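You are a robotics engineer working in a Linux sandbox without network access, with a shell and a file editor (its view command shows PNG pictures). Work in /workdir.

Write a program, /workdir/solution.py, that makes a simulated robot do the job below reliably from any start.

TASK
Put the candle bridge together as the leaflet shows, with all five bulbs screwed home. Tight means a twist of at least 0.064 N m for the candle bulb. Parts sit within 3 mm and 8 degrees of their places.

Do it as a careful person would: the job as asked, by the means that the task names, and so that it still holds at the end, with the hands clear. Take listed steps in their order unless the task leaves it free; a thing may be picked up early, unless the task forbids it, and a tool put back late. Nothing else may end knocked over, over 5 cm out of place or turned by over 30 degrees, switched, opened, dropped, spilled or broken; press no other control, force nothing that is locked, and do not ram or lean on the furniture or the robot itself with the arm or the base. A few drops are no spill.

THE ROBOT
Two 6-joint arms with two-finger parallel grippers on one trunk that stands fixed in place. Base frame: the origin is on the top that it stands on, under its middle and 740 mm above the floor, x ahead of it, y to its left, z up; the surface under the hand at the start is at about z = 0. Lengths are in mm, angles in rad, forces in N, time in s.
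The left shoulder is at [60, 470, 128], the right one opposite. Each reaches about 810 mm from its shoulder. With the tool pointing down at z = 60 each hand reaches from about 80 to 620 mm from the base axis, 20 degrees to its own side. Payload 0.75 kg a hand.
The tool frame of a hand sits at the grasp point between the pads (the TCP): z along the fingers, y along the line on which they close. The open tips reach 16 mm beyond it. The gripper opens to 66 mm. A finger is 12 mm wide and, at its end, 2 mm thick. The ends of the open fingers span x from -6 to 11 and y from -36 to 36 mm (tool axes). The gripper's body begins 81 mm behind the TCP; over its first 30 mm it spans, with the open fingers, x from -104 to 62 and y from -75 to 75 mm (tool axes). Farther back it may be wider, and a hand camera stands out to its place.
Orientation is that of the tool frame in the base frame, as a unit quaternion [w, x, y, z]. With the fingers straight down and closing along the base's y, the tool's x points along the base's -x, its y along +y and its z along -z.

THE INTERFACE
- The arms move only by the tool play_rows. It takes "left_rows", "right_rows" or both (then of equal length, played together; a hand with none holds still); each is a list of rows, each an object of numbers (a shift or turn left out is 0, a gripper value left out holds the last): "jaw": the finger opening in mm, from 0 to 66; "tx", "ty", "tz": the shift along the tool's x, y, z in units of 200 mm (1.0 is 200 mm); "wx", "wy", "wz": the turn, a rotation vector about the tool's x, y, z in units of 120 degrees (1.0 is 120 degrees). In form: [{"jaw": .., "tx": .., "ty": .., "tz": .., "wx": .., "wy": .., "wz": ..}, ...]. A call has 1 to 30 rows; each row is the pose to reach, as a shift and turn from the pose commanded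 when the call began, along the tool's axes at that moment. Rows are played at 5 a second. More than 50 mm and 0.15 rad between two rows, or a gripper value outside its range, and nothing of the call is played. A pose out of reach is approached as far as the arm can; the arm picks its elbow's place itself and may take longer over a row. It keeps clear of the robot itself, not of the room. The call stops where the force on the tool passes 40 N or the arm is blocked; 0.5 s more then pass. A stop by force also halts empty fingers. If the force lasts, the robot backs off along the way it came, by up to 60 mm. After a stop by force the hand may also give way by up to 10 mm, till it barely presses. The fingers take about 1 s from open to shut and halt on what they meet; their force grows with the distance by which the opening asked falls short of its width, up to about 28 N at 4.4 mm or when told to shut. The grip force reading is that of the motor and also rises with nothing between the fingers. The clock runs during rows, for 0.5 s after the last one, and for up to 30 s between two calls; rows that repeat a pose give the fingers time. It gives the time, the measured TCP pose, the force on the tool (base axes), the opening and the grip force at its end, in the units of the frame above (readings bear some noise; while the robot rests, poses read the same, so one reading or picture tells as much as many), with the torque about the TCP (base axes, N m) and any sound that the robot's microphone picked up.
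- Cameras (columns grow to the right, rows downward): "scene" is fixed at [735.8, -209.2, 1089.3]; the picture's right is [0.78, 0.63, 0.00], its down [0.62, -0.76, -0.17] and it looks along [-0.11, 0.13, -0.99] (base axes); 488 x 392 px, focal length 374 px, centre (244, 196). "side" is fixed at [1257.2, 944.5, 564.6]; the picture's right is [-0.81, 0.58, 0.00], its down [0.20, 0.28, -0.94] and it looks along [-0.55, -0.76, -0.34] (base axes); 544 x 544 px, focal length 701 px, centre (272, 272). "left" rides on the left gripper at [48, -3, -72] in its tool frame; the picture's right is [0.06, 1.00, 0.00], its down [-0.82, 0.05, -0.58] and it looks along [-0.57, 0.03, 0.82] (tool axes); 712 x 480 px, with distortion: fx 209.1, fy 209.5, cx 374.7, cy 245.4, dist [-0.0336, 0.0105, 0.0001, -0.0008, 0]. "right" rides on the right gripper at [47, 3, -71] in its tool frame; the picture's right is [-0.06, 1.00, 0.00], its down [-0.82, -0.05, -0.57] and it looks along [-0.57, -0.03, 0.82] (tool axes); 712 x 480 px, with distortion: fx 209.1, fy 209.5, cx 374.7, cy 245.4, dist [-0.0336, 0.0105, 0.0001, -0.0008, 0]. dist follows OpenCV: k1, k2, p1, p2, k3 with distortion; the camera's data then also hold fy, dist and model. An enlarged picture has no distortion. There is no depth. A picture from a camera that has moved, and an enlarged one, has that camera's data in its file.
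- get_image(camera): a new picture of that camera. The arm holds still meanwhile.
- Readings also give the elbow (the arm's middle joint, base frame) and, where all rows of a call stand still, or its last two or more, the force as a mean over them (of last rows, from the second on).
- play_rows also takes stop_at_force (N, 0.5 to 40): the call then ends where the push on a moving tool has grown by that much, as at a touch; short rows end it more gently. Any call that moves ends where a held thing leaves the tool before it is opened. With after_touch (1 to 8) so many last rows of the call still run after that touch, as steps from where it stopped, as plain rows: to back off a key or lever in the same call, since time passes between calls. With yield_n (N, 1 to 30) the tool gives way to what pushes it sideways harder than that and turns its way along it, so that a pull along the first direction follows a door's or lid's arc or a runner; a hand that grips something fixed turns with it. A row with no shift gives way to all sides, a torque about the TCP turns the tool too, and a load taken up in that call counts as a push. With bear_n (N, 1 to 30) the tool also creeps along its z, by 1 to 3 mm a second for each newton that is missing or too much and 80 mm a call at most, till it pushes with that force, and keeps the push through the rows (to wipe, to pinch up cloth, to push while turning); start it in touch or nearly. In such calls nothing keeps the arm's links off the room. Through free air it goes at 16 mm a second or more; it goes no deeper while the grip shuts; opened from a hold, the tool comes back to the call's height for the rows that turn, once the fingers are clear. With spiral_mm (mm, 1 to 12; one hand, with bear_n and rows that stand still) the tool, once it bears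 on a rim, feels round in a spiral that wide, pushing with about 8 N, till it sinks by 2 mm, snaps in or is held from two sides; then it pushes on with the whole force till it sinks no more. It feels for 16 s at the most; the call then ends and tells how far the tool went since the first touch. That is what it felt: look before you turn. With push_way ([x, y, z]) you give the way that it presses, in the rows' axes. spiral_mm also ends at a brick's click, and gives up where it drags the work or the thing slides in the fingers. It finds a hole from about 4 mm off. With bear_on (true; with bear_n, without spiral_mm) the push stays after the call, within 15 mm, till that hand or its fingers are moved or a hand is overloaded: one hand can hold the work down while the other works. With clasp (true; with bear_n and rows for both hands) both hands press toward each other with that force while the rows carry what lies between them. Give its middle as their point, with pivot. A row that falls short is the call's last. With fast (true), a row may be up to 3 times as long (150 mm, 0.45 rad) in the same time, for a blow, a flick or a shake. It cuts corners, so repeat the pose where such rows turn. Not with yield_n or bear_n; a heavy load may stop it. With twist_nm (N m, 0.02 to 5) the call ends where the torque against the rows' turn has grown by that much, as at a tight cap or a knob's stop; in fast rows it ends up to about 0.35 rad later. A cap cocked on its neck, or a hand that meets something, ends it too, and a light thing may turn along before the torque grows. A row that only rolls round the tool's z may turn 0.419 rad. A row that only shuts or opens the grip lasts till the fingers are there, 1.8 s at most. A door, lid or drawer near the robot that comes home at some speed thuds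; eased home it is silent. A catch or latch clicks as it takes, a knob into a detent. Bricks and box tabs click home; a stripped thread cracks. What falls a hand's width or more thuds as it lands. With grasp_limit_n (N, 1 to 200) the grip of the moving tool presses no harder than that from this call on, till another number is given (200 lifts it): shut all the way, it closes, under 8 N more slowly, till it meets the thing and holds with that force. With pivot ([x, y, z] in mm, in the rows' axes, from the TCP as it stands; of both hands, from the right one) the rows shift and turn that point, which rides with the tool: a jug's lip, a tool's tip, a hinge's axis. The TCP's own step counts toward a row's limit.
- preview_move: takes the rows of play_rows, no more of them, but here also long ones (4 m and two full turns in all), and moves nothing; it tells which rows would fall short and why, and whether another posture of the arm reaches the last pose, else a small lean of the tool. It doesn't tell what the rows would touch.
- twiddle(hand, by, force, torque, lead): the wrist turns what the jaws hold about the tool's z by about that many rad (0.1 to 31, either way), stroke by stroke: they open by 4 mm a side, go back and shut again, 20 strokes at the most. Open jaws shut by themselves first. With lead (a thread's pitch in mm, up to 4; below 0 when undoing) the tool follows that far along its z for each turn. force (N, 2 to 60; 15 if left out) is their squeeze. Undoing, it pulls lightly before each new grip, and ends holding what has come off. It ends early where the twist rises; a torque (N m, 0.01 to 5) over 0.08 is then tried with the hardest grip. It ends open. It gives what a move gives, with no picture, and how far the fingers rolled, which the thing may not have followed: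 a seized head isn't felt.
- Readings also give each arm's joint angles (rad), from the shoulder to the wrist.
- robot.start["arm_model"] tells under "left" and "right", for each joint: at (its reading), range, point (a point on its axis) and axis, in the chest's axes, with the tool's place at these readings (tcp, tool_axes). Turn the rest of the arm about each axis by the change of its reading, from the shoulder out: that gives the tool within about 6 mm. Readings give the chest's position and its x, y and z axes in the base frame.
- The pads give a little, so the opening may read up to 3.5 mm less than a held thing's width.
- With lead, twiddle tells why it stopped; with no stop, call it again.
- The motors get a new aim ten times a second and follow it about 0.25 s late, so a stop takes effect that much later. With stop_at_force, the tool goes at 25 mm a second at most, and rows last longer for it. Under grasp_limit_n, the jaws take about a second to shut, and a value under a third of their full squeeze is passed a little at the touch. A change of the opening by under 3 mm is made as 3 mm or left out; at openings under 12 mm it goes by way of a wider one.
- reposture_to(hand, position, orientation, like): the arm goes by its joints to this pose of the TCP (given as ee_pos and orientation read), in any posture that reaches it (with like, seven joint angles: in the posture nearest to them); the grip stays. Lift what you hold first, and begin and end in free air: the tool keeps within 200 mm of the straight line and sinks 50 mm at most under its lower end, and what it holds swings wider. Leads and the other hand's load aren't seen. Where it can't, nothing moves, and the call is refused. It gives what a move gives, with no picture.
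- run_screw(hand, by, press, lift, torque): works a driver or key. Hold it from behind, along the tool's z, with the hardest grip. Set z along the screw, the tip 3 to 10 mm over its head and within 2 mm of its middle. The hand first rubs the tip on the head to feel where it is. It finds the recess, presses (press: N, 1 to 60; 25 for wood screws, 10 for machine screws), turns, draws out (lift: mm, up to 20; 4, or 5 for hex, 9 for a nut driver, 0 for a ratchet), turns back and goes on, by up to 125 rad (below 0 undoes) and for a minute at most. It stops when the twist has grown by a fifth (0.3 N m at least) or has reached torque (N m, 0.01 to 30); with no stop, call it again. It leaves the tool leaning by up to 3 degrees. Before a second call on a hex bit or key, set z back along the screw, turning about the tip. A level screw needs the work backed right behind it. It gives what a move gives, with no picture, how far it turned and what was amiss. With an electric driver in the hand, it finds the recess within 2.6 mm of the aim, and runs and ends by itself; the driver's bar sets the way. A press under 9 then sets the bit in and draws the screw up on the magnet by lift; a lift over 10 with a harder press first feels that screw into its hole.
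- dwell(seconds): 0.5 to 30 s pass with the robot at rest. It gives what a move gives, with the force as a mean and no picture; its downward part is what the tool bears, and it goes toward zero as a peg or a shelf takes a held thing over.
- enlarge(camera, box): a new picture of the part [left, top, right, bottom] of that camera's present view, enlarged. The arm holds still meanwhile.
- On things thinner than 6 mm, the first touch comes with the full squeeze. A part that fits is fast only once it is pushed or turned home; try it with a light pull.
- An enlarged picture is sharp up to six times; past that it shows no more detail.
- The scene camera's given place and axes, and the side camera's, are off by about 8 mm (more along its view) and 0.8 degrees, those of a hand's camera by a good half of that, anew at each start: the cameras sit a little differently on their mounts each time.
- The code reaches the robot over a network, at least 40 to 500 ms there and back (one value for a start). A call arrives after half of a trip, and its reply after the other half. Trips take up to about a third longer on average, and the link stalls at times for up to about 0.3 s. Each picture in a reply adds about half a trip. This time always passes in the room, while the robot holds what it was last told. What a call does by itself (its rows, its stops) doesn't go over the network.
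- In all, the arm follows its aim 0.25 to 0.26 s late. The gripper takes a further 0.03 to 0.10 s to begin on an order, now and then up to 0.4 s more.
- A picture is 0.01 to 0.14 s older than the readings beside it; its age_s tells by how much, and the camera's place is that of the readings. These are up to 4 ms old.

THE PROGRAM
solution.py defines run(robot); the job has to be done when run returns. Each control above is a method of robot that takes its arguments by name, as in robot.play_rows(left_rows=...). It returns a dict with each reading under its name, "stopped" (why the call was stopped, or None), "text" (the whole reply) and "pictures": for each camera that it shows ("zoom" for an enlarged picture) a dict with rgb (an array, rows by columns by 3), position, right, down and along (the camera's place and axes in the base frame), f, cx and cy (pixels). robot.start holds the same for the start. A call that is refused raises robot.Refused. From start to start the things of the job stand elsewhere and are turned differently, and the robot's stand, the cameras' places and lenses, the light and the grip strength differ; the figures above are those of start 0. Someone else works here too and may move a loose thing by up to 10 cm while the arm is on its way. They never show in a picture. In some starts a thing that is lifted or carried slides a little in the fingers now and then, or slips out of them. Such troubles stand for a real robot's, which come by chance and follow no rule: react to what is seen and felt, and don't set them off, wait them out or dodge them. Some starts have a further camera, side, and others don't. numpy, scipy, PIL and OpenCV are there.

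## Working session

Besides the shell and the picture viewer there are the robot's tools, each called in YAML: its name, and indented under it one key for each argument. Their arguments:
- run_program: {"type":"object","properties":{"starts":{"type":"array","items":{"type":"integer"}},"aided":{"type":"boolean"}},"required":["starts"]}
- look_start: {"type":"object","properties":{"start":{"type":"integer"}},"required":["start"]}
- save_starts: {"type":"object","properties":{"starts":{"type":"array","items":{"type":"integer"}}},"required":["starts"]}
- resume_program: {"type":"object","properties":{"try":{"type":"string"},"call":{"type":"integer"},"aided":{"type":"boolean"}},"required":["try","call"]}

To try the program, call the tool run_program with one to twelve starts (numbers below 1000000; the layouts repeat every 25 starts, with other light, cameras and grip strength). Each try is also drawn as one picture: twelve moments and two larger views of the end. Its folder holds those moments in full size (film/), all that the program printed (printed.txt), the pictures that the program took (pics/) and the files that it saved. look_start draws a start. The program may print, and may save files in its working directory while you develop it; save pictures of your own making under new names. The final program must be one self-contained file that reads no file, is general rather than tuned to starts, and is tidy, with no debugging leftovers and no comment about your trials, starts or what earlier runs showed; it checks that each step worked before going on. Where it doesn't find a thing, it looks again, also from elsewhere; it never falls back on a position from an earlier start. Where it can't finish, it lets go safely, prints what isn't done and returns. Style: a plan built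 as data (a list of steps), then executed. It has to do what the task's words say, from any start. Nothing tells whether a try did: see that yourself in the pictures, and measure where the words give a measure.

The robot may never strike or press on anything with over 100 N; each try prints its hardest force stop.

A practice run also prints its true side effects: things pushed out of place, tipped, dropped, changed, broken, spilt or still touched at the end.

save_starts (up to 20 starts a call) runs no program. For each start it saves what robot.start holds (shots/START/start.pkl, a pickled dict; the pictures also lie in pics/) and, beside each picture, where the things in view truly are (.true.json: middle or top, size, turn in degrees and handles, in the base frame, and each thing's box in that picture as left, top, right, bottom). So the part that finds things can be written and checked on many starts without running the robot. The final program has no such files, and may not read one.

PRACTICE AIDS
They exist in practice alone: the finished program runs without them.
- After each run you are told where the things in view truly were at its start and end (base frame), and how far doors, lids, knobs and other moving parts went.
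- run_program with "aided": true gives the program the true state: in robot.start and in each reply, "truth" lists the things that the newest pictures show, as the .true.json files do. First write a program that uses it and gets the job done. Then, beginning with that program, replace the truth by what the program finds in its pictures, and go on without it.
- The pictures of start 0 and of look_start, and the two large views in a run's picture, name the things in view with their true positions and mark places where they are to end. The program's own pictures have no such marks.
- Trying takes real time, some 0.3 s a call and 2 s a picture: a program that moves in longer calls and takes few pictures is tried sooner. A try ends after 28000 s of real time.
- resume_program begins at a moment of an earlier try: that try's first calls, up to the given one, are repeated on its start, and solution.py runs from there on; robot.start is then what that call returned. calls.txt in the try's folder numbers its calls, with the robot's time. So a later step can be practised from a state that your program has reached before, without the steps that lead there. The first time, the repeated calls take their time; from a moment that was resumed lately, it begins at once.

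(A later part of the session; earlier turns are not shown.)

```bash
cd /workdir/src; cat f_parts.py e_scene.py b_models.py
```

```text
# ---------------------------------------------------------------- finding the loose parts

# Colours are binned by log(red / green), log(blue / green) and log(green).
COLOUR_LOW, COLOUR_STEP = np.float32([-1.4, -2.2, 2.4]), np.float32([0.04, 0.05, 0.16])
COLOUR_BINS = (64, 52, 21)
# Each paint's shades from dark to light in those terms, and how far it strays from them.
SHADES = {
    WHITE: ([(0.22, -0.36, 4.3), (0.1, -0.2, 5.0), (0.04, -0.1, 5.35), (0, -0.02, 5.55)], (0.05, 0.07, 0.2)),
    BRASS: ([(0.8, -1.0, 3.3), (0.48, -1.45, 4.3), (0.27, -1.15, 4.95), (0.12, -0.75, 5.4), (0, -0.2, 5.55)],
            (0.11, 0.25, 0.2)),
    GREEN: ([(-0.5, -0.75, 3.3), (-0.9, -0.87, 4.0), (-0.65, -0.6, 4.8)], (0.25, 0.16, 0.3)),
    GLASS: ([(0.22, -0.75, 4.5), (0.13, -0.63, 5.13), (0.02, -0.35, 5.5)], (0.06, 0.1, 0.2)),
    DARK: ([(0.1, -0.35, 2.8), (0.15, -0.4, 3.6), (0.1, -0.3, 4.5)], (0.15, 0.18, 0.3)),
    WOOD: ([(0.25, -0.55, 4.3), (0.12, -0.35, 5.3)], (0.12, 0.16, 0.3)),
}
SEED_PAINTS = {'tree': GREEN, 'cup': BRASS, 'sleeve': WHITE, 'bulb': GLASS}
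TABLE, RACK, STAND, BASE, BRASSWORK = range(5)


def colour_bins(rgb):
    r, g, b = np.moveaxis(np.log(rgb + 6), -1, 0)
    cells = ((np.stack([r - g, b - g, g], -1) - COLOUR_LOW) / COLOUR_STEP).astype(np.int16)
    return np.ravel_multi_index(np.moveaxis(cells, -1, 0), COLOUR_BINS, mode='clip')


def paint_density(shades, stray):
    cells = (np.indices(COLOUR_BINS).reshape(3, -1).T + 0.5) * COLOUR_STEP + COLOUR_LOW
    line = np.vstack([np.linspace(a, b, 5) for a, b in zip(shades, shades[1:])])
    density = sum(np.exp(-0.5 * (((cells - shade) / stray) ** 2).sum(1)) for shade in line)
    return (density / density.sum()).astype(np.float32)


DENSITIES = {paint: paint_density(*shades) for paint, shades in SHADES.items()}


class Terrain:
    """The height and the kind of the surface over each millimetre of the table, with the fixtures alone."""

    LOW, SIZE = np.array([0.0, -800.0]), (900, 1600)

    def __init__(self, fixtures):
        self.heights, self.labels = np.zeros(self.SIZE, np.int16), np.zeros(self.SIZE, np.uint8)
        for name, label in (('rack', RACK), ('stand', STAND), ('bridge', BASE)):
            for shape, T in placed(FIXTURES[name], fixtures[name]):
                if isinstance(shape, Block) or shape is POST:
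                    corners = apply(T, shape.corners)
                    rim = cv2.convexHull(np.int32((corners[:, :2] - self.LOW)[:, ::-1] * 16 - 8))
                    cv2.fillConvexPoly(self.heights, rim, round(corners[:, 2].max()), shift=4)
                    cv2.fillConvexPoly(self.labels, rim, BRASSWORK if shape is POST else label, shift=4)
        self.least, self.most = cv2.erode(self.heights, np.ones((7, 7))), cv2.dilate(self.heights, np.ones((5, 5)))

    def cells(self, X):
        i = np.clip(X[..., 0] - self.LOW[0], 0, self.SIZE[0] - 1).astype(np.int32)
        return i * self.SIZE[1] + np.clip(X[..., 1] - self.LOW[1], 0, self.SIZE[1] - 1).astype(np.int32)

    def cast(self, eye, rays):
        """Where falling rays first meet the surface, and its kind there."""
        slope = rays / np.minimum(rays[..., 2:], -0.05)
        z = np.zeros(rays.shape[:-1], np.float32)
        for level in np.r_[2:24:2, 24:160:4]:
            z[self.heights.take(self.cells(eye + slope * (level - eye[2]))) >= level] = level
        X = eye + slope * (z[..., None] - eye[2])
        return X, self.labels.take(self.cells(X))


class Stencil:
    """Points on a shape's outline and on its face as seen from each angle to its axis, from its middle."""

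    STEP, EDGES, SPOTS = 7.5 * DEG, 48, 40

    def __init__(self, shape, crispness):
        skin = shape.skin(1.5)
        points, tangents, paints, weights = [], [], [], []
        for angle in np.arange(25) * self.STEP:
            towards = np.array([np.sin(angle), 0, np.cos(angle)])
            eye = shape.centre + 500 * towards
            edge = shape.outline(eye, 1.0)
            lengths = np.linalg.norm(np.cross(unit(edge[:, 3:6]), towards), axis=1)
            areas = np.maximum(skin[:, 3:6] @ towards, 0) * ~shape.hides(eye, skin[:, :3] + 0.4 * skin[:, 3:6]) * 1.5 ** 2
            edge, face = (rows[np.searchsorted(np.cumsum(w), (np.arange(n) + 0.5) / n * w.sum())]
                          for rows, w, n in ((edge, lengths, self.EDGES), (skin, areas, self.SPOTS)))
            points.append(np.vstack([edge[:, :3], face[:, :3], edge[:, :3] + unit(edge[:, 3:6])]) - shape.centre)
            paints.append(face[:, 6].astype(int))
            weights.append(np.r_[np.full(self.EDGES, lengths.sum() / self.EDGES / 8 * crispness),
                                 np.full(self.SPOTS, areas.sum() / self.SPOTS / 40 / crispness)])
        self.points, self.paints, self.weights = np.float32(points), np.array(paints), np.float32(weights)
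        outer = shape.skin(4.0)
        outer = outer[(outer[:, :2] * outer[:, 3:5]).sum(1) > 0]
        self.hull = np.float32(np.vstack([shape.corners, outer[:, :3]]) - shape.centre)

    def resting_height(self, terrain, heights, centres, axes):
        """The height of the middle when the shape is let down onto the terrain without turning."""
        X = self.hull @ np.swapaxes(axis_pose(centres, axes, -UP)[:, :3, :3], 1, 2).astype(np.float32)
        return (heights.take(terrain.cells(X + np.float32(centres[:, None]))) - X[..., 2]).max(1)


STENCILS = {kind: Stencil(shape, 0.65 if kind == 'tree' else 1) for kind, shape in SHAPES.items()}


class Part:
    """A part: T is its pose, with z along its axis; spot is the place on the bridge that it is in, if any."""

    def __init__(self, kind, T, score=0.0):
        self.kind, self.shape, self.T, self.score = kind, SHAPES[kind], T, score
        self.share, self.spot, self.failures, self.doubts = 0.6, None, 0, 0
        self.exact = self.seated = self.checked = self.tight = False

    @property
    def centre(self):
        return apply(self.T, self.shape.centre)

    @property
    def axis(self):
        return self.T[:3, 2]

    @property
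    def solid(self):
        return self.shape, self.T

    def lift_onto(self, terrain, eye):
        """One picture tells depth poorly: a part that seems slightly sunk is drawn towards the eye until it rests."""
        centre, axis = self.centre, self.axis
        if self.kind in ('cup', 'sleeve') and abs(axis[2]) > np.cos(6 * DEG):
            axis = UP * np.sign(axis[2])
        sunk = STENCILS[self.kind].resting_height(terrain, terrain.least, centre[None], axis[None])[0] - centre[2]
        if 0 < sunk < 5:
            centre = centre + (eye - centre) * sunk / (eye[2] - centre[2])
        self.T = axis_pose(centre - axis * self.shape.centre[2], axis)


def directions(tilt, bearing):
    return np.stack(np.broadcast_arrays(np.sin(tilt) * np.cos(bearing), np.sin(tilt) * np.sin(bearing), np.cos(tilt)), -1)


SLANTS = np.array([(tilt / 180 * np.pi, 2 * np.pi * k / n) for tilt, n in
                   ((0, 1), (20, 10), (36, 16), (52, 22), (70, 26), (90, 32), (110, 24), (145, 12), (180, 1))
                   for k in range(n)])
STEEPEST = {'tree': 120 * DEG, 'cup': np.pi, 'sleeve': np.pi / 2, 'bulb': 120 * DEG}


class Evidence:
    """For each pixel of a view, how much its colour and its edges speak for a part rather than for what is known."""

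    def __init__(self, view, terrain, fixtures, screens):
        self.view, self.terrain = view, terrain
        size = (view.width, view.height)
        rays = view.rays(np.moveaxis(np.mgrid[:view.height:3, :view.width:3][::-1], 0, -1) + 1)
        X, labels = terrain.cast(view.eye, rays)
        blind = hidden(screens, view.eye, X.reshape(-1, 3)).reshape(labels.shape) | (unit(rays)[..., 2] > -0.15)
        self.places = X
        self.floor, labels, blind = (cv2.resize(a, None, fx=3, fy=3, interpolation=cv2.INTER_NEAREST)[:size[1], :size[0]]
                                     for a in (np.float32(X[..., 2]), labels, np.uint8(blind)))
        self.floor = cv2.erode(self.floor, np.ones((3, 3)))
        self.sharp = np.zeros((16, view.height, view.width), np.float32)
        self.edges, self.colours = self.sharp[:8], self.sharp[8:]
        self.edges[:] = np.clip(directed_edges(view.blurred(0.6)) / 0.24 - 1, -0.5, 1.3)
        self.explain_edges(fixtures)
        busy = cv2.morphologyEx(np.uint8(self.edges.max(0) > 1), cv2.MORPH_CLOSE, np.ones((29, 29)))
        bins, plain = colour_bins(view.blurred(0.6)), (blind == 0) & (busy == 0)
        usual = np.zeros(bins.shape, np.float32)
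        for label in (TABLE, RACK, STAND, BASE):
            counts = np.bincount(bins[plain & (labels == label)], minlength=np.prod(COLOUR_BINS))
            density = gaussian_filter(np.float32(counts.reshape(COLOUR_BINS)), (0.8, 0.8, 1.5)) / (counts.sum() + 50)
            near = cv2.dilate(np.uint8(labels == label), np.ones((7, 7))) > 0
            usual = np.maximum(usual, density.take(bins) * near)
        for paint, density in DENSITIES.items():
            rival = DENSITIES[{WHITE: GLASS, GLASS: WHITE}.get(paint, paint)] * (paint in (WHITE, GLASS))
            self.colours[paint] = np.clip(np.log((density + 1e-5).take(bins) / (usual + (0.2 * rival + 4e-5).take(bins)))
                                          / 2.5, -0.7, 1)
        posts = cv2.dilate(np.uint8(labels == BRASSWORK), np.ones((7, 7))) > 0
        self.colours[:, posts] = np.minimum(self.colours[:, posts], 0)
        self.blind = blind > 0
        self.sharp[:, self.blind] = 0
        self.broad = np.empty_like(self.sharp)
        for k, layer in enumerate(self.sharp):
            self.broad[k] = cv2.GaussianBlur(cv2.dilate(layer, np.ones((4, 4))) - 0.15 if k < 8 else layer, (0, 0), 1)

    def cover(self, solids, grown):
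        mask = np.zeros((self.view.height, self.view.width), np.uint8)
        for shape, T in solids:
            if apply(inverse(self.view.T), T[:3, 3])[2] > 60:
                uv = np.clip(self.view.project(apply(T, shape.corners)), -2000, 4000)
                cv2.fillConvexPoly(mask, cv2.convexHull(np.int32(uv * 16)), 1, shift=4)
        return cv2.dilate(mask, np.ones((2 * grown + 1,) * 2))

    def explain_edges(self, solids):
        outline = Outline(self.view, solids, spacing=2.0)
        u, v = np.round(outline.uv).astype(int).T
        marks = np.zeros(self.edges.shape, np.uint8)
        for step in (-1, 0, 1):
            marks[(direction_bins(outline.normal) + step) % 8, v, u] = 1
        for edges, mark in zip(self.edges, marks):
            np.minimum(edges, -0.1, out=edges, where=cv2.dilate(mark, np.ones((5, 5))) > 0)

    def explain(self, parts):
        mask = self.cover([part.solid for part in parts], 1) > 0
        for maps in (self.sharp, self.broad):
            maps[:, mask] = -0.15

    def samples(self, kind, centres, axes):
        """For parts at some poses: the stencil's points in the picture, their heights, their layers and weights."""
        view, stencil, n = self.view, STENCILS[kind], Stencil.EDGES
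        towards = unit(view.eye - centres)
        k = np.round(np.arccos(np.clip((towards * axes).sum(1), -1, 1)) / Stencil.STEP).astype(int)
        T = axis_pose(centres, axes, towards)
        M = np.concatenate([(inverse(view.T) @ T)[:, :3], T[:, 2:3]], 1).astype(np.float32)
        X = stencil.points[k] @ np.swapaxes(M[..., :3], 1, 2) + M[:, None, :, 3]
        uv = X[..., :2] / np.maximum(X[..., 2:3], 1) * np.float32(view.f) + np.float32(view.middle + 0.5)
        bins = direction_bins((uv[:, -n:] - uv[:, :n])[..., ::-1] * np.float32([1, -1]))
        return uv[:, :-n], X[:, :-n, 3], np.c_[bins, 8 + stencil.paints[k]], stencil.weights[k]

    def pixels(self, uv):
        u, v = np.clip(uv[..., 0], 0, self.view.width - 1), np.clip(uv[..., 1], 0, self.view.height - 1)
        return v.astype(np.int32) * self.view.width + u.astype(np.int32)

    def scores(self, kind, centres, axes):
        """The evidence for a part at each of some poses, and the most that it could be."""
        uv, z, layers, weights = self.samples(kind, centres, axes)
        pixels = self.pixels(uv)
        shown = self.view.contains(uv, 1) & (z > self.floor.take(pixels) - 3) & ~self.blind.take(pixels)
        seen = np.where(shown, self.sharp.take(pixels + layers * self.blind.size), -0.1)
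        return (seen * weights).sum(1), (shown * weights).sum(1)

    def sweep(self, kind, centres, axes, reach):
        """For parts at some poses, the shift in the picture that suits each best, and the rough evidence there."""
        uv, _, layers, weights = self.samples(kind, centres, axes)
        steps = np.arange(-(reach // 3), reach // 3 + 1, dtype=np.int32) * 3
        shifts = np.array([(u, v) for u in steps for v in steps if u * u + v * v <= reach ** 2 + 1])
        places = (self.pixels(uv) + layers * self.blind.size)[:, None, ::2] + (shifts @ (1, self.view.width))[:, None]
        rough = (self.broad.take(places, mode='clip') @ weights[:, ::2, None])[..., 0] * 2
        return shifts[rough.argmax(1)], rough.max(1)

    def seeds(self, kind, around, radius):
        scale = self.view.f / dist(around, self.view.eye)
        strength = cv2.GaussianBlur(np.maximum(self.colours[SEED_PAINTS[kind]], -0.1), (0, 0),
                                    SHAPES[kind].r * 0.55 * scale)
        width = 2 * int(8 * scale) + 1
        v, u = np.nonzero((strength >= cv2.dilate(strength, np.ones((width, width)))) & (strength > 0.12))
        order = np.argsort(-strength[v, u])
        X = self.places[v[order] // 3, u[order] // 3]
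        return X[np.linalg.norm((X - around)[:, :2], axis=1) < radius][:14]

    def best_at(self, kind, seed):
        """The part of a kind that best suits what is seen about a point of the terrain: standing, lying or leaning."""
        rng, shape, stencil = np.random.default_rng(0), SHAPES[kind], STENCILS[kind]
        ray = (seed - self.view.eye) / (seed[2] - self.view.eye[2])

        def middles(guesses):
            rise = guesses[..., 4] + np.abs(np.cos(guesses[..., 2])) * shape.centre[2] + np.abs(np.sin(guesses[..., 2])) * shape.r
            return seed + guesses[..., :3] * (1, 1, 0) + ray * (rise - seed[2])[..., None]

        def scores(guesses):
            flat = guesses.reshape(-1, 5)
            return self.scores(kind, middles(flat), directions(flat[:, 2], flat[:, 3]))[0].reshape(guesses.shape[:-1])

        slants = SLANTS[SLANTS[:, 0] <= STEEPEST[kind]]
        tilts, guesses = slants[:, 0], np.c_[0 * slants, slants, np.full(len(slants), seed[2])]
        centres, reach = middles(guesses), shape.radius * 0.85 * self.view.f / dist(seed, self.view.eye)
        shifts, rough = self.sweep(kind, centres, directions(*slants.T), int(reach))
        guesses[:, :2] = (self.view.on_level(self.view.project(centres) + shifts, centres[:, 2:]) - centres)[:, :2]
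        if rough.max() < 2:
            return None
        levels = np.unique(self.terrain.heights.take(self.terrain.cells(seed + rng.normal(size=(40, 3)) * 14)))[:3]
        starts, freedom = [], []
        for among, count, free in ((tilts == 0, 1, (0, 0)), (tilts == np.pi, 1, (0, 0)), (tilts == np.pi / 2, 2, (0, 1)),
                                   (np.sin(tilts) > 0.01, 4, (1, 1))):
            for _ in range(count):
                k = np.argmax(np.where(among, rough, -np.inf))
                if among.any() and rough[k] > 0.3 * rough.max():
                    starts += [np.r_[guesses[k, :4], level] for level in levels]
                    freedom += [(1, 1, 0.05 * free[0], 0.06 * free[1], 0)] * len(levels)
                among = among & (directions(*slants.T) @ directions(*slants[k]) < 0.85)
        guesses, freedom = np.array(starts), np.array(freedom)
        for scatter in (2.2, 2.0, 1.6, 1.2, 0.9, 0.6):
            tried = guesses[:, None] + np.vstack([np.zeros(5), rng.normal(size=(30, 5))]) * freedom[:, None] * scatter
            guesses = tried[np.arange(len(tried)), scores(tried).argmax(1)]
        centres, (tilts, bearings), leaning = middles(guesses), guesses[:, 2:4].T, freedom[:, 2] > 0
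        lowest, highest = (stencil.resting_height(self.terrain, heights, centres, directions(tilts, bearings))
                           for heights in (self.terrain.least, self.terrain.most))
        centres += ray * (np.clip(np.clip(centres[:, 2], lowest, highest) - centres[:, 2], -8, 8) * leaning)[:, None]
        rests = [stencil.resting_height(self.terrain, self.terrain.least, centres, directions(tilts + k * 0.1, bearings))
                 for k in range(-2, 3)]
        highest = stencil.resting_height(self.terrain, self.terrain.most, centres, directions(tilts, bearings))
        wobble = np.maximum(np.maximum(rests[1] - rests[0], rests[3] - rests[4]), 0) * leaning
        sunk = np.maximum(rests[2] - centres[:, 2] - 1.5, 0)
        afloat = np.where(leaning, centres[:, 2] - highest - 1,
                          guesses[:, 4] - self.terrain.most.take(self.terrain.cells(centres)))
        doubt = np.minimum(0.15 * wobble + 0.03 * sunk + 0.04 * np.maximum(afloat, 0), 0.45)
        doubt += 0.07 * leaning + 0.05 * (tilts > 2.2)
        worth = self.scores(kind, centres, directions(tilts, bearings))[0] * (1 - doubt) - 3 * doubt
        k = np.argmax(worth)
        axis = directions(tilts[k], bearings[k])
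        axis *= -1 if kind == 'sleeve' and axis[2] < 0 else 1
        return Part(kind, axis_pose(centres[k] - axis * shape.centre[2], axis), worth[k])

    def rate(self, part):
        score, most = self.scores(part.kind, part.centre[None], part.axis[None])
        return float(score[0]), float(most[0])

    def shows(self, part, others):
        """Whether most of a part would be in sight."""
        X = apply(part.T, STENCILS[part.kind].hull[::7] + part.shape.centre)
        uv = self.view.project(X)
        pixels = self.pixels(uv)
        shown = self.view.contains(uv) & ~self.blind.take(pixels) & (X[:, 2] > self.floor.take(pixels) - 3)
        return (shown & ~hidden([other.solid for other in others], self.view.eye, X)).mean() > 0.6

    def best_near(self, part):
        """A part that is known but for a small shift; its score so far tells how likely it is."""
        shifts = np.array(list(itertools.product(np.arange(-2.4, 2.5, 0.8), np.arange(-2.4, 2.5, 0.8), [0])))
        score = self.scores(part.kind, part.centre + shifts, np.tile(part.axis, (len(shifts), 1)))[0]
        return Part(part.kind, shifted(part.T, shifts[np.argmax(score)]), score.max() + part.score)

    def find(self, around, radius, likely=()):
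        """The parts within a radius, the plainest first; each one takes its evidence away from the others."""
        found, rivals = [], [self.best_near(part) for part in likely]
        for again in (False, True):
            rivals += [self.best_at(kind, seed) for kind in SHAPES for seed in self.seeds(kind, around, radius + 15)
                       if not again or any(dist(seed, part.centre) < 70 for part in found)]
            rivals = [part for part in rivals if part]
            most = {part: self.rate(part)[1] + 3 for part in rivals}
            while rivals:
                best = max(rivals, key=lambda part: part.score / most[part] ** 0.6)
                rivals.remove(best)
                best.share = best.score / most[best]
                if best.score < 4 or best.share < 0.2:
                    continue
                near = [part for part in rivals if dist(part.centre, best.centre) < 90]
                before = [self.rate(part)[0] for part in near]
                self.explain([best])
                found.append(best)
                for part, old in zip(near, before):
                    part.score += self.rate(part)[0] - old
        return found


# ---------------------------------------------------------------- finding the bridge, the boards and the leaflet

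FLAT = spread_of((1, 1, 0), (0, 0, 0.01))


def scene_mosaic(robot, T, zoom=4):
    """The scene camera's view, with enlarged tiles wherever it shows the workplace."""
    picture = robot.get_image(camera='scene')['pictures']['scene']
    view, tile = view_of(picture, T), np.array(picture['rgb'].shape[1::-1])
    uv = view.project(np.mgrid[180:760:25, -620:620:25, 0:61:60].reshape(3, -1).T)
    pixels = cv2.resize(picture['rgb'], None, fx=zoom, fy=zoom, interpolation=cv2.INTER_CUBIC)
    for corner in np.unique((uv[view.contains(uv, 0)] * zoom // tile).astype(int), axis=0) * tile:
        (left, top), (right, bottom) = corner, corner + tile
        box = [int(x // zoom) for x in (left, top, right, bottom)]
        pixels[top:bottom, left:right] = robot.enlarge(camera='scene', box=box)['pictures']['zoom']['rgb']
    return View(pixels, view.f * zoom, (view.middle + 0.5) * zoom - 0.5, view.T, grey_balance(view))


def find_face(view, likeness, face, around, reach):
    """The level pose, within a reach about a point, at which a flat face best covers what the likeness map marks."""
    corner, sides = face[0], face[1:] - face[0]
    sizes = np.linalg.norm(sides, axis=1)
    t = np.linspace(0.06, 0.94, 8)

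    def ring(inset):
        low, high = inset / sizes, 1 - inset / sizes
        shares = [(a, b) for a in (low[0], high[0]) for b in t] + [(a, b) for b in (low[1], high[1]) for a in t]
        return corner + np.array(shares) @ sides

    def scores(guesses, inset, blurred):
        X = np.vstack([ring(inset), ring(-inset)]) @ np.swapaxes(rot_z(guesses[:, 2]), 1, 2)
        uv = view.project(X + guesses[:, None] * (1, 1, 0)).astype(np.float32)
        seen = cv2.remap(blurred, uv, None, cv2.INTER_LINEAR, borderValue=0.5)
        return seen[:, :32].mean(1) - 0.7 * seen[:, 32:].mean(1)

    steps = np.array([16, 16, 6 * DEG])
    guesses = np.array(list(itertools.product(*(np.arange(-r, r + 1e-6, s) for r, s in zip((*reach, 30 * DEG), steps)))))
    guesses[:, :2] += around
    for inset in (16, 10, 6, 6):
        blurred = cv2.GaussianBlur(likeness, (0, 0), inset * view.f / view.eye[2] / 2)
        best = guesses[np.argmax(scores(guesses, inset, blurred))]
        steps = steps / 2
        guesses = best + steps * np.array(list(itertools.product(range(-2, 3), repeat=3)))
    return pose(rot_z(best[2]), (best[0], best[1], 0))


def top_face(solid):
    """A corner and its two neighbours on the broad upper face of a block."""
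    block, T = solid
    k = int(np.argmin(block.half))
    corners = block.corners[block.corners[:, k] == block.high[k]]
    return apply(T, corners[:3])


def fit_fixture(view, name, T, spread, screens=(), search=True):
    solids = placed(FIXTURES[name], T)
    crop = view.around(apply(solids[0][1], solids[0][0].centre), solids[0][0].radius + 40, 1.5 if search else 0.7)
    fit = fit_edges(crop, solids, T[:3, 3].copy(), spread, screens, search, coarse=1)
    return fit.moved(T), fit


def level_pose(T):
    return pose(rot_z(np.arctan2(T[1, 0], T[0, 0])), T[:3, 3] * (1, 1, 0))


def find_fixtures(view, level_camera):
    """Poses of the bridge, the boards and the leaflet; the camera's height and tilt can be put right by the bridge."""
    small = view.shrunk(4)
    r, g, b = np.moveaxis(small.blurred(0.8) + 6, -1, 0)
    red = ramp(g / r, 0.6, 0.45) * ramp(b / g, 0.6, 0.75)
    warm = ramp(r / b, 1.03, 1.07) * ramp(r, 50, 80)
    T = find_face(small, red, top_face(BRIDGE[0]), (470, 0), (180, 260))
    fits = [fit_fixture(view, 'bridge', T @ pose(rot_z(a)), spread_of((10, 6, 10), 0.02)) for a in (0, np.pi)]
    T = max(fits, key=lambda pair: pair[1].found)[0]
    T, fit = fit_fixture(view, 'bridge', T, spread_of(5, 0.01), search=False)
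    if fit.found < 0.4:
        return None
    if level_camera:
        view.T = small.T = level_pose(T) @ inverse(T) @ view.T
    else:
        T = fit_fixture(view, 'bridge', level_pose(T), FLAT * 3)[0]
    found = {'bridge': level_pose(T)}
    boards = [find_face(small, warm * (1 - red), top_face(FIXTURES['stand'][0]), T[:2, 3] + (40, side * 340), (150, 130))
              for side in (-1, 1)]
    warmth = [np.median(cv2.remap(r / b, small.project(apply(B, STAND_HOLES['tree']) + (0, 25, 0))[None]
                                  .astype(np.float32), None, cv2.INTER_LINEAR)) for B in boards]
    for name, B in zip(('rack', 'stand'), boards if warmth[0] > warmth[1] else boards[::-1]):
        fits = [fit_fixture(view, name, B @ pose(rot_z(a)), FLAT * 5) for a in (0, np.pi)]
        found[name] = fit_fixture(view, name, max(fits, key=lambda pair: pair[1].found)[0], FLAT * 2, search=False)[0]
    L = find_face(small, warm, top_face(FIXTURES['leaflet'][0]), T[:2, 3] - (190, 0), (120, 200))
    found['leaflet'] = fit_fixture(view, 'leaflet', L, FLAT * 5)[0]
    found['edge'] = pose(p=(table_edge(small, T[0, 3] + 90), 0, 0))
    return found


def table_edge(view, start):
    """How far ahead the table top ends, going out from a place on it."""
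    X = np.moveaxis(np.mgrid[start:900:2, -150:151:10, 0:1][..., 0], 0, -1)
    light = cv2.remap(view.blurred(0.6).mean(-1), view.project(X).astype(np.float32), None, cv2.INTER_LINEAR)
    light = np.median(light, 1)
    return X[np.argmax(np.r_[light[:-1] < 0.78 * np.median(light[:30]), True]), 0, 0]


# ---------------------------------------------------------------- the things of the job

BASE_TOP = 20.8
STEP_TOPS = (44.3, 68.3, 92.3, 68.3, 44.3)
POST_HEIGHT = 64.5
POST_FEET = [np.array([-20.0, 82.5 * (k - 2), z]) for k, z in enumerate(STEP_TOPS)]
TREE_HOLES = [np.array([31.0, y, BASE_TOP]) for y in (-125.0, -42.0, 42.0, 125.0)]

POST = Lathe([(0, 0, BRASS, 0), (7.45, 0, BRASS, 1), (7.45, 61.3, BRASS, 0), (6.5, POST_HEIGHT, BRASS, 1),
              (5.45, POST_HEIGHT, DARK, 1), (5.45, 53, DARK, 0), (0, 53, DARK, 0)])
BRIDGE = ([(Block((-50, -220.1, 6.0), (50, 220.1, BASE_TOP), RED), pose())]
          + [(Block((-43.6, -half, low), (3.6, half, top), RED), pose())
             for half, low, top in ((199.7, BASE_TOP, 44.1), (116.9, 44.1, 68.1), (34.4, 68.1, 92.1))]
          + [(POST, pose(p=p)) for p in POST_FEET]
          + [(Bore(4.2), pose(p=p)) for p in TREE_HOLES])

# The rack with pegs for the sleeves, the stand with holes for trees and bulbs, and the leaflet on its prop.
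RACK_TOP, STAND_TOP = 12.0, 20.0
RACK_PEGS = [np.array([64.0 * k, -40.0, RACK_TOP]) for k in range(-2, 3)]
STAND_HOLES = {'tree': [np.array([64.0 * k - 96, -35.0, STAND_TOP]) for k in range(4)],
               'bulb': [np.array([64.0 * k, 35.0, STAND_TOP]) for k in range(-2, 3)]}
PEG = Lathe([(0, 0, WOOD, 0), (6, 0, WOOD, 0), (6, 14.5, WOOD, 1), (0, 14.5, WOOD, 0)])
LEANING = pose(rot_y(-30 * DEG))
FIXTURES = {
    'bridge': BRIDGE,
    'rack': [(Block((-159.8, -79.7, 0), (159.8, 79.7, RACK_TOP), WOOD, False), pose())] + [(PEG, pose(p=p)) for p in RACK_PEGS],
    'stand': ([(Block((-160, -70, 0), (160, 70, STAND_TOP), PLAIN, False), pose())]
              + [(Bore(r), pose(p=p)) for kind, r in (('tree', 4.4), ('bulb', 5.2)) for p in STAND_HOLES[kind]]),
    'leaflet': [(Block((-2, -211, 0), (0, 211, 304), PLAIN), LEANING)],
}
LEAFLET_SPACE = Hull([(x, y, z) for x, z in ((8, -5), (-148, 270), (-160, 270), (-205, -5)) for y in (-219, 219)])
BEYOND_TABLE = Block((-8, -2000, -10), (2000, 2000, 1), PLAIN)

SHAPES = {
    'tree': Lathe([(0, 0, WOOD, 0), (2.6, 0, WOOD, 1), (4, 1.6, WOOD, 0), (4, 12, GREEN, 1), (8.9, 12, GREEN, 1),
                   (8.9, 25.85, GREEN, 1), (5.15, 28.65, GREEN, 0), (7.6, 28.65, GREEN, 1), (2.85, 36.55, GREEN, 0),
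                   (5.35, 36.55, GREEN, 1), (0.6, 46.3, GREEN, 0), (0, 46.3, GREEN, 0)]),
    'cup': Lathe([(8.1, 0.7, BRASS, 1), (18, 0.7, BRASS, 1), (18, 10.9, BRASS, 1), (16.4, 10.9, BRASS, 1),
                  (16.4, 2.4, BRASS, 1), (8.1, 2.4, BRASS, 1)]),
    'sleeve': Lathe([(8.9, 0, WHITE, 1), (10.95, 0, WHITE, 1), (10.95, 60, WHITE, 1), (8.9, 60, DARK, 1)]),
    'bulb': Lathe([(0, 0, PLAIN, 0), (2.6, 0, PLAIN, 0), (4.55, 2, PLAIN, 0), (4.55, 10.3, PLAIN, 0),
                   (8.95, 10.3, WHITE, 1), (8.95, 22.3, GLASS, 1), (9.2, 27, GLASS, 0), (8.45, 33, GLASS, 0),
                   (6.85, 40, GLASS, 0), (4.6, 47, GLASS, 0), (1, 55.6, GLASS, 0), (0, 56.1, GLASS, 0)]),
}

# A finger from its tip back, in the tool frame: z, least x, most x, and its two faces as y beyond half the opening.
FINGER = np.array([(16, -0.7, 9.7, 0, 1.5), (-30, -19.5, 23, 5, 23.5), (-50, -27, 28.5, 7.2, 27),
                   (-76, -20, 20, 8, 28)])


def finger_hull(grown):
    return Hull([(x, y, z + grown) for z, left, right, inner, outer in FINGER
                 for x in (left - grown, right + grown) for y in (inner - grown, outer + grown)])


def mirrored(hull):
    return Hull(hull.corners * (1, -1, 1))


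FINGER_SCREENS = (mirrored(finger_hull(1.8)), finger_hull(1.8))


def fingers(tool, opening, hulls=FINGER_SCREENS):
    return [(hull, tool @ pose(p=(0, sign * opening / 2, 0))) for hull, sign in zip(hulls, (-1, 1))]
```

```bash
cd /workdir/src; cat d_arm.py; cat ../dev/g2.py
```

```text
# ---------------------------------------------------------------- the arms

UPPER_ARM, ELBOW_OFFSET, FOREARM, HAND = 305.85, 0.19596, 300.0, 199.7
JOINT_LOW = np.array([-2.6, -1.2, 0.42, -2.9, 0.25, -2.95])
JOINT_HIGH = np.array([2.6, 1.17, 2.9, 2.9, 2.13, 2.95])
# A joint comes to rest SAG beyond its command, less PLAY in the direction that it last moved.
SAG = np.array([0.0, 8.5, 9.5, 0.0, -0.5, 0.0]) / 1000
PLAY = np.array([4.6, 11.5, 8.5, 2.5, 3.0, 5.6]) / 1000
# The big joints stick and slip, so small sideways corrections fall mostly to the wrist.
STEERING = np.array([0.2, 0.4, 0.15, 1.0, 1.0, 0.3])
# What may be amiss in an arm: joint zeros, the camera's shift and turn on its mount, the foot's shift and tilt.
AMISS = np.array([0.02, 0.012, 0.012] + [0.025] * 3 + [3.5] * 3 + [0.006] * 3 + [20, 20, 3] + [0.005] * 2)
POSE_NOISE = np.diag([0.25] * 3 + [0.0008] * 3) ** 2
WIDE_OPEN = 66.0


class Mishap(Exception):
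    """Something did not go as planned."""


class Stopped(Mishap):
    """The robot ended a move early."""


def chain(q):
    """Elbow, wrist and tool pose for joint angles (... x 6), reckoned from the shoulder."""
    waist = rot_z(q[..., 0])
    elbow = (waist @ rot_y(q[..., 1] + ELBOW_OFFSET))[..., 2] * UPPER_ARM
    forearm = waist @ rot_y(q[..., 1] + q[..., 2])
    wrist = elbow + forearm[..., 2] * FOREARM
    R = forearm @ rot_z(q[..., 3]) @ rot_y(q[..., 4]) @ rot_z(q[..., 5])
    return elbow, wrist, pose(R, wrist + R[..., 2] * HAND)


def unchain(T):
    """Joint angles for tool poses (... x 4 x 4) reckoned from the shoulder; the arm is stretched if too short."""
    x, y, z = np.moveaxis(T[..., :3, 3] - T[..., :3, 2] * HAND, -1, 0)
    bend = np.arccos(np.clip((x * x + y * y + z * z - UPPER_ARM ** 2 - FOREARM ** 2) / (2 * UPPER_ARM * FOREARM), -1, 1))
    lean = np.arctan2(np.hypot(x, y), z) - np.arctan2(FOREARM * np.sin(bend), UPPER_ARM + FOREARM * np.cos(bend))
    waist = np.arctan2(y, x)
    M = np.swapaxes(rot_z(waist) @ rot_y(lean + bend), -1, -2) @ T[..., :3, :3]
    return np.stack([waist, lean - ELBOW_OFFSET, bend + ELBOW_OFFSET, np.arctan2(M[..., 1, 2], M[..., 0, 2]),
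                     np.arccos(np.clip(M[..., 2, 2], -1, 1)), np.arctan2(M[..., 2, 1], -M[..., 2, 0])], -1)


def within_limits(q):
    return ((q > JOINT_LOW) & (q < JOINT_HIGH)).all(-1)


def tool_axes(bearing, tilt, roll):
    """A tool that points down, tilted towards a bearing; with no roll its camera is on the near, lower side."""
    return rot_z(bearing) @ rot_y(np.pi - np.asarray(tilt)) @ rot_z(roll)


def paced(path, step=32.0, swing=0.12):
    """A joint path cut anew into rows that start and end gently."""
    fine = np.vstack([np.linspace(a, b, 12, endpoint=False) for a, b in zip(path, path[1:])] + [path[-1:]])
    T = chain(fine)[2]
    moves = twist_between(T[:-1], T[1:])
    effort = np.max([np.linalg.norm(moves[:, :3], axis=1) / step, np.linalg.norm(moves[:, 3:], axis=1) / swing,
                     np.abs(np.diff(fine, axis=0)).max(1) / 0.14], 0)
    done = np.r_[0, np.cumsum(effort + 1e-9)]
    if done[-1] < 2:
        marks = np.linspace(0, done[-1], int(done[-1] * 2) + 2)[1:]
    else:
        marks = np.r_[np.linspace(0.4, done[-1] - 0.7, int(done[-1] - 1.1) + 2), done[-1] - 0.2, done[-1]]
    return np.stack([np.interp(marks, done, fine[:, j]) for j in range(6)], 1)


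class Arm:
    """One arm with its camera. Poses are true ones: the arm learns from pictures what is amiss in its readings."""

    def __init__(self, robot, side):
        self.robot, self.side = robot, side
        self.outward = 1.0 if side == 'left' else -1.0
        self.shoulder = np.array([60.0, 470 * self.outward, 128.0])
        self.read(robot.start)
        picture = robot.start['pictures'][side]
        self.read_mount = inverse(shifted(chain(self.q)[2], self.shoulder)) @ camera_pose(picture)
        self.focal, self.middle = picture['f'], np.array([picture['cx'], picture['cy']])
        self.size = np.array(picture['rgb'].shape[1::-1], float)
        self.balance = np.ones(3)
        self.command, self.jaw, self.held = self.q - SAG * 0.6, WIDE_OPEN, None
        self.forget()

    def forget(self):
        self.sightings, self.amiss, self.doubt = [], np.zeros(len(AMISS)), np.eye(len(AMISS))
        self.calibrated, self.misses = False, 0
        self.zeros, self.mount, self.foot = self.build(self.amiss)

    def read(self, reply):
        w, x, y, z = reply[self.side + '_orientation']
        R = Rotation.from_quat([x, y, z, w]).as_matrix()
        self.q = unchain(pose(R, np.array(reply[self.side + '_ee_pos']) - self.shoulder))
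        self.opening, self.force = reply[self.side + '_opening'], np.array(reply[self.side + '_force'])

    def build(self, amiss):
        e = amiss * AMISS
        return e[:6], nudged(self.read_mount, e[6:12]), pose(turn([e[15], e[16], 0]), self.shoulder + e[12:15])

    def tool_at(self, q):
        return self.foot @ chain(q + self.zeros)[2]

    def joints_for(self, T):
        return unchain(inverse(self.foot) @ T) - self.zeros

    @property
    def tool(self):
        return self.tool_at(self.q)

    @property
    def camera(self):
        return self.tool @ self.mount

    def camera_slopes(self, q):
        """The camera's poses at some joint angles, and their twists with each thing amiss (N x 6 x 17)."""
        cameras = self.tool_at(q) @ self.mount
        slopes = []
        for change in 0.01 * np.eye(len(AMISS)):
            zeros, mount, foot = self.build(self.amiss + change)
            slopes.append(twist_between(cameras, foot @ chain(q + zeros)[2] @ mount) / 0.01)
        return cameras, np.stack(slopes, -1)

    def learn(self, camera, cov):
        """Take in where the camera truly is at the present joint angles."""
        self.sightings.append((self.q, camera, np.linalg.inv(2 * cov + POSE_NOISE)))
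        q, seen, weights = (np.array(column) for column in zip(*self.sightings))
        trust = np.ones(len(q))
        for _ in range(3):
            cameras, A = self.camera_slopes(q)
            misses = twist_between(cameras, seen)
            WA = weights @ A * trust[:, None, None]
            self.doubt = np.linalg.inv(np.einsum('nik,nil->kl', A, WA) + np.eye(len(AMISS)))
            step = self.doubt @ (np.einsum('nik,ni->k', WA, misses) - self.amiss)
            misses -= A @ step
            trust = 1 / (1 + (np.einsum('ni,nij,nj->n', misses, weights, misses) / 25) ** 2)
            self.amiss = self.amiss + step
            self.zeros, self.mount, self.foot = self.build(self.amiss)

    def camera_spread(self):
        """The twists, as columns, by which the camera may be off its reckoned pose."""
        A = self.camera_slopes(self.q[None])[1][0]
        return np.linalg.cholesky(A @ self.doubt @ A.T + 4 * POSE_NOISE)

    def look(self, zoom, at=None):
        """A view from the hand's camera, enlarged about a point; by default about the middle of its upper half."""
        centre = self.middle * (1, 0.5)
        if at is not None:
            local = apply(inverse(self.camera), at)
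            centre = self.middle + self.focal * local[:2] / max(local[2], 1.0)
        corner = np.clip(centre - self.size / zoom / 2, 0, self.size - self.size / zoom)
        box = [int(round(x)) for x in (*corner, *(corner + self.size / zoom))]
        picture = self.robot.enlarge(camera=self.side, box=box)['pictures']['zoom']
        self.q = unchain(shifted(camera_pose(picture) @ inverse(self.read_mount), -self.shoulder))
        return view_of(picture, self.camera, self.balance)

    def send(self, commands, **options):
        """Play commanded joint angles as rows."""
        gap = twist_between(chain(self.command)[2], chain(commands[0])[2])
        rows_for_gap = int(max(dist(gap[:3]) / 45, dist(gap[3:]) / 0.14)) + 1
        commands = np.vstack([np.linspace(self.command, commands[0], rows_for_gap + 1)[1:], commands[1:]])
        for first in range(0, len(commands), 30):
            part = commands[first:first + 30]
            steps = twist_between(pose(), inverse(chain(self.command)[2]) @ chain(part)[2])
            steps /= [200] * 3 + [120 * DEG] * 3
            rows = [dict(zip(('tx', 'ty', 'tz', 'wx', 'wy', 'wz'), map(float, s)), jaw=self.jaw) for s in steps]
            reply = self.robot.play_rows(**{self.side + '_rows': rows}, **options)
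            self.read(reply)
            self.command = self.q - SAG if reply['stopped'] else part[-1]
            if reply['stopped']:
                raise Stopped(f"the {self.side} arm was stopped: {reply['stopped']}")

    def play(self, rows, touching=False, **options):
        """Go through joint angles, leading each joint by its play; in free air the command is then reckoned anew."""
        commands, rest, command = [], self.q, self.command
        for q in rows:
            moving = np.abs(q - rest) > 0.0004
            command = np.where(moving, q - SAG + PLAY * np.sign(q - rest), command)
            rest = np.where(moving, q, rest)
            commands.append(command)
        far = np.abs(rows[-1] - self.q) > 0.05
        self.send(np.array(commands), **options)
        if not touching:
            self.command = self.command + np.where(far, 0.6, 0.4) * (self.q - rest)

    def follow(self, path, step=32.0, **options):
        self.play(paced(np.vstack([self.q, path]), step), **options)

    def line(self, start, end):
        """Joint angles along a straight way between two tool poses."""
        twist = twist_between(start, end)
        n = int(max(dist(twist[:3]) / 12, dist(twist[3:]) / 0.08)) + 1
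        return self.joints_for(np.array([nudged(start, twist * k / n) for k in range(1, n + 1)]))

    def slide(self, T, step=20.0, **options):
        self.follow(self.line(self.tool, T), step, **options)

    def settle(self, T, tolerance=(1.0, 1.0, 1.5), point=(0, 0, 0), tries=6):
        """Bring a point of the tool to where it is at the pose T; gives the miss."""
        miss = apply(self.tool, point) - apply(T, point)
        for _ in range(tries):
            if dist(miss / tolerance) < 1 and dist(twist_between(self.tool, T)[3:]) < 0.02:
                break
            self.slide(T)
            miss = apply(self.tool, point) - apply(T, point)
        return miss

    def ease(self, point, goal, way, step, gate, tolerance=0.9):
        """Bring a point of the tool to a goal in short steps, or as far as it goes freely; gives the distance left.

        The point is steered onto the straight way by the time that it is as far from the goal as the gate.
        At the end the strain is taken off the joints, so that the hand stays put while its fingers move."""
        ahead = self.joints_for(shifted(self.tool, goal - apply(self.tool, point))) - self.q
        sense, owed = np.sign(ahead) * (np.abs(ahead) > 0.004), np.zeros(6)
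        command = self.command + sense * np.maximum(0.8 * PLAY - sense * (self.command - self.q + SAG), 0)
        free = np.inf
        for count in range(36):
            q, here = self.q, apply(self.tool, point)
            J = np.array([apply(T, point) - here for T in self.tool_at(q + 1e-4 * np.eye(6))]).T / 1e-4
            left, behind, push = (goal - here) @ way, way @ J @ owed, -self.force @ way
            free = min(free, max(push, 2)) if count else free
            if left < 0.5 or push > free + 9 or behind > (5 if push > free + 3 else 14):
                break
            aside, strain = goal - here - left * way, J @ owed - behind * way
            forward = min(left, step) * np.clip(2 - dist(aside) / (tolerance + 0.25 * abs(left - gate)), 0.25, 1)
            wanted = strain + 0.7 * aside
            sideways = STEERING * (np.linalg.pinv(J * STEERING) @ (wanted * min(1, 4 / (dist(wanted) + 1e-9)) - strain))
            change = self.joints_for(shifted(self.tool, forward * way)) - q + sideways
            command = command + change
            self.send(np.linspace(self.command, command, 3)[1:])
            owed = (owed + change - (self.q - q)) * (0.6 if (apply(self.tool, point) - here) @ way > forward / 2 else 1)
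        self.send((command - owed - 0.6 * PLAY * sense)[None])
        return (goal - apply(self.tool, point)) @ way

    def grip(self, jaw, force=200):
        self.jaw = float(np.clip(jaw, 0, WIDE_OPEN))
        self.send(self.command[None], grasp_limit_n=force)
        return self.opening

    def spread_fingers(self):
        """Have the fingers open wide with the next move, unless they hold something."""
        if not self.held:
            self.jaw = WIDE_OPEN
from lib import *
import re,glob
class Replay:
    def __init__(s,P,n): s.P,s.n=P,n
    def get_image(s,camera): s.n+=1;return {'pictures':{'scene':loadpic(s.P[s.n-1])}}
    def enlarge(s,camera,box): s.n+=1;return {'pictures':{'zoom':loadpic(s.P[s.n-1])}}
if __name__=='__main__':
  ims=[]
  for d in sorted(glob.glob('../runs/%s_start*'%sys.argv[1])):
    run=d.split('/')[-1];P=picmap(run);ns=[int(l.split()[0]) for l in open(d+'/calls.txt') if 'get_image' in l];T=None
    for n in ns:
        view=scene_mosaic(Replay(P,n),T);fx=find_fixtures(view,T is None);T=view.T;w=World(fx)
        ev=Evidence(view.around(fx['bridge'][:3,3],260,0.8),w.terrain,w.solids('bridge','rack','stand'),w.screens())
        o=[]
        for k in SEATS:
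            for s in SEATS[k]:
                p=ev.best_near(Part(k,s.pose(w,9.7 if k=='bulb' else s.at_rest)));sc,most=ev.rate(p);o.append('%5.2f'%(sc/(most+3)))
            o.append('|')
        print(run[4:],n,' '.join(o),flush=True)
```

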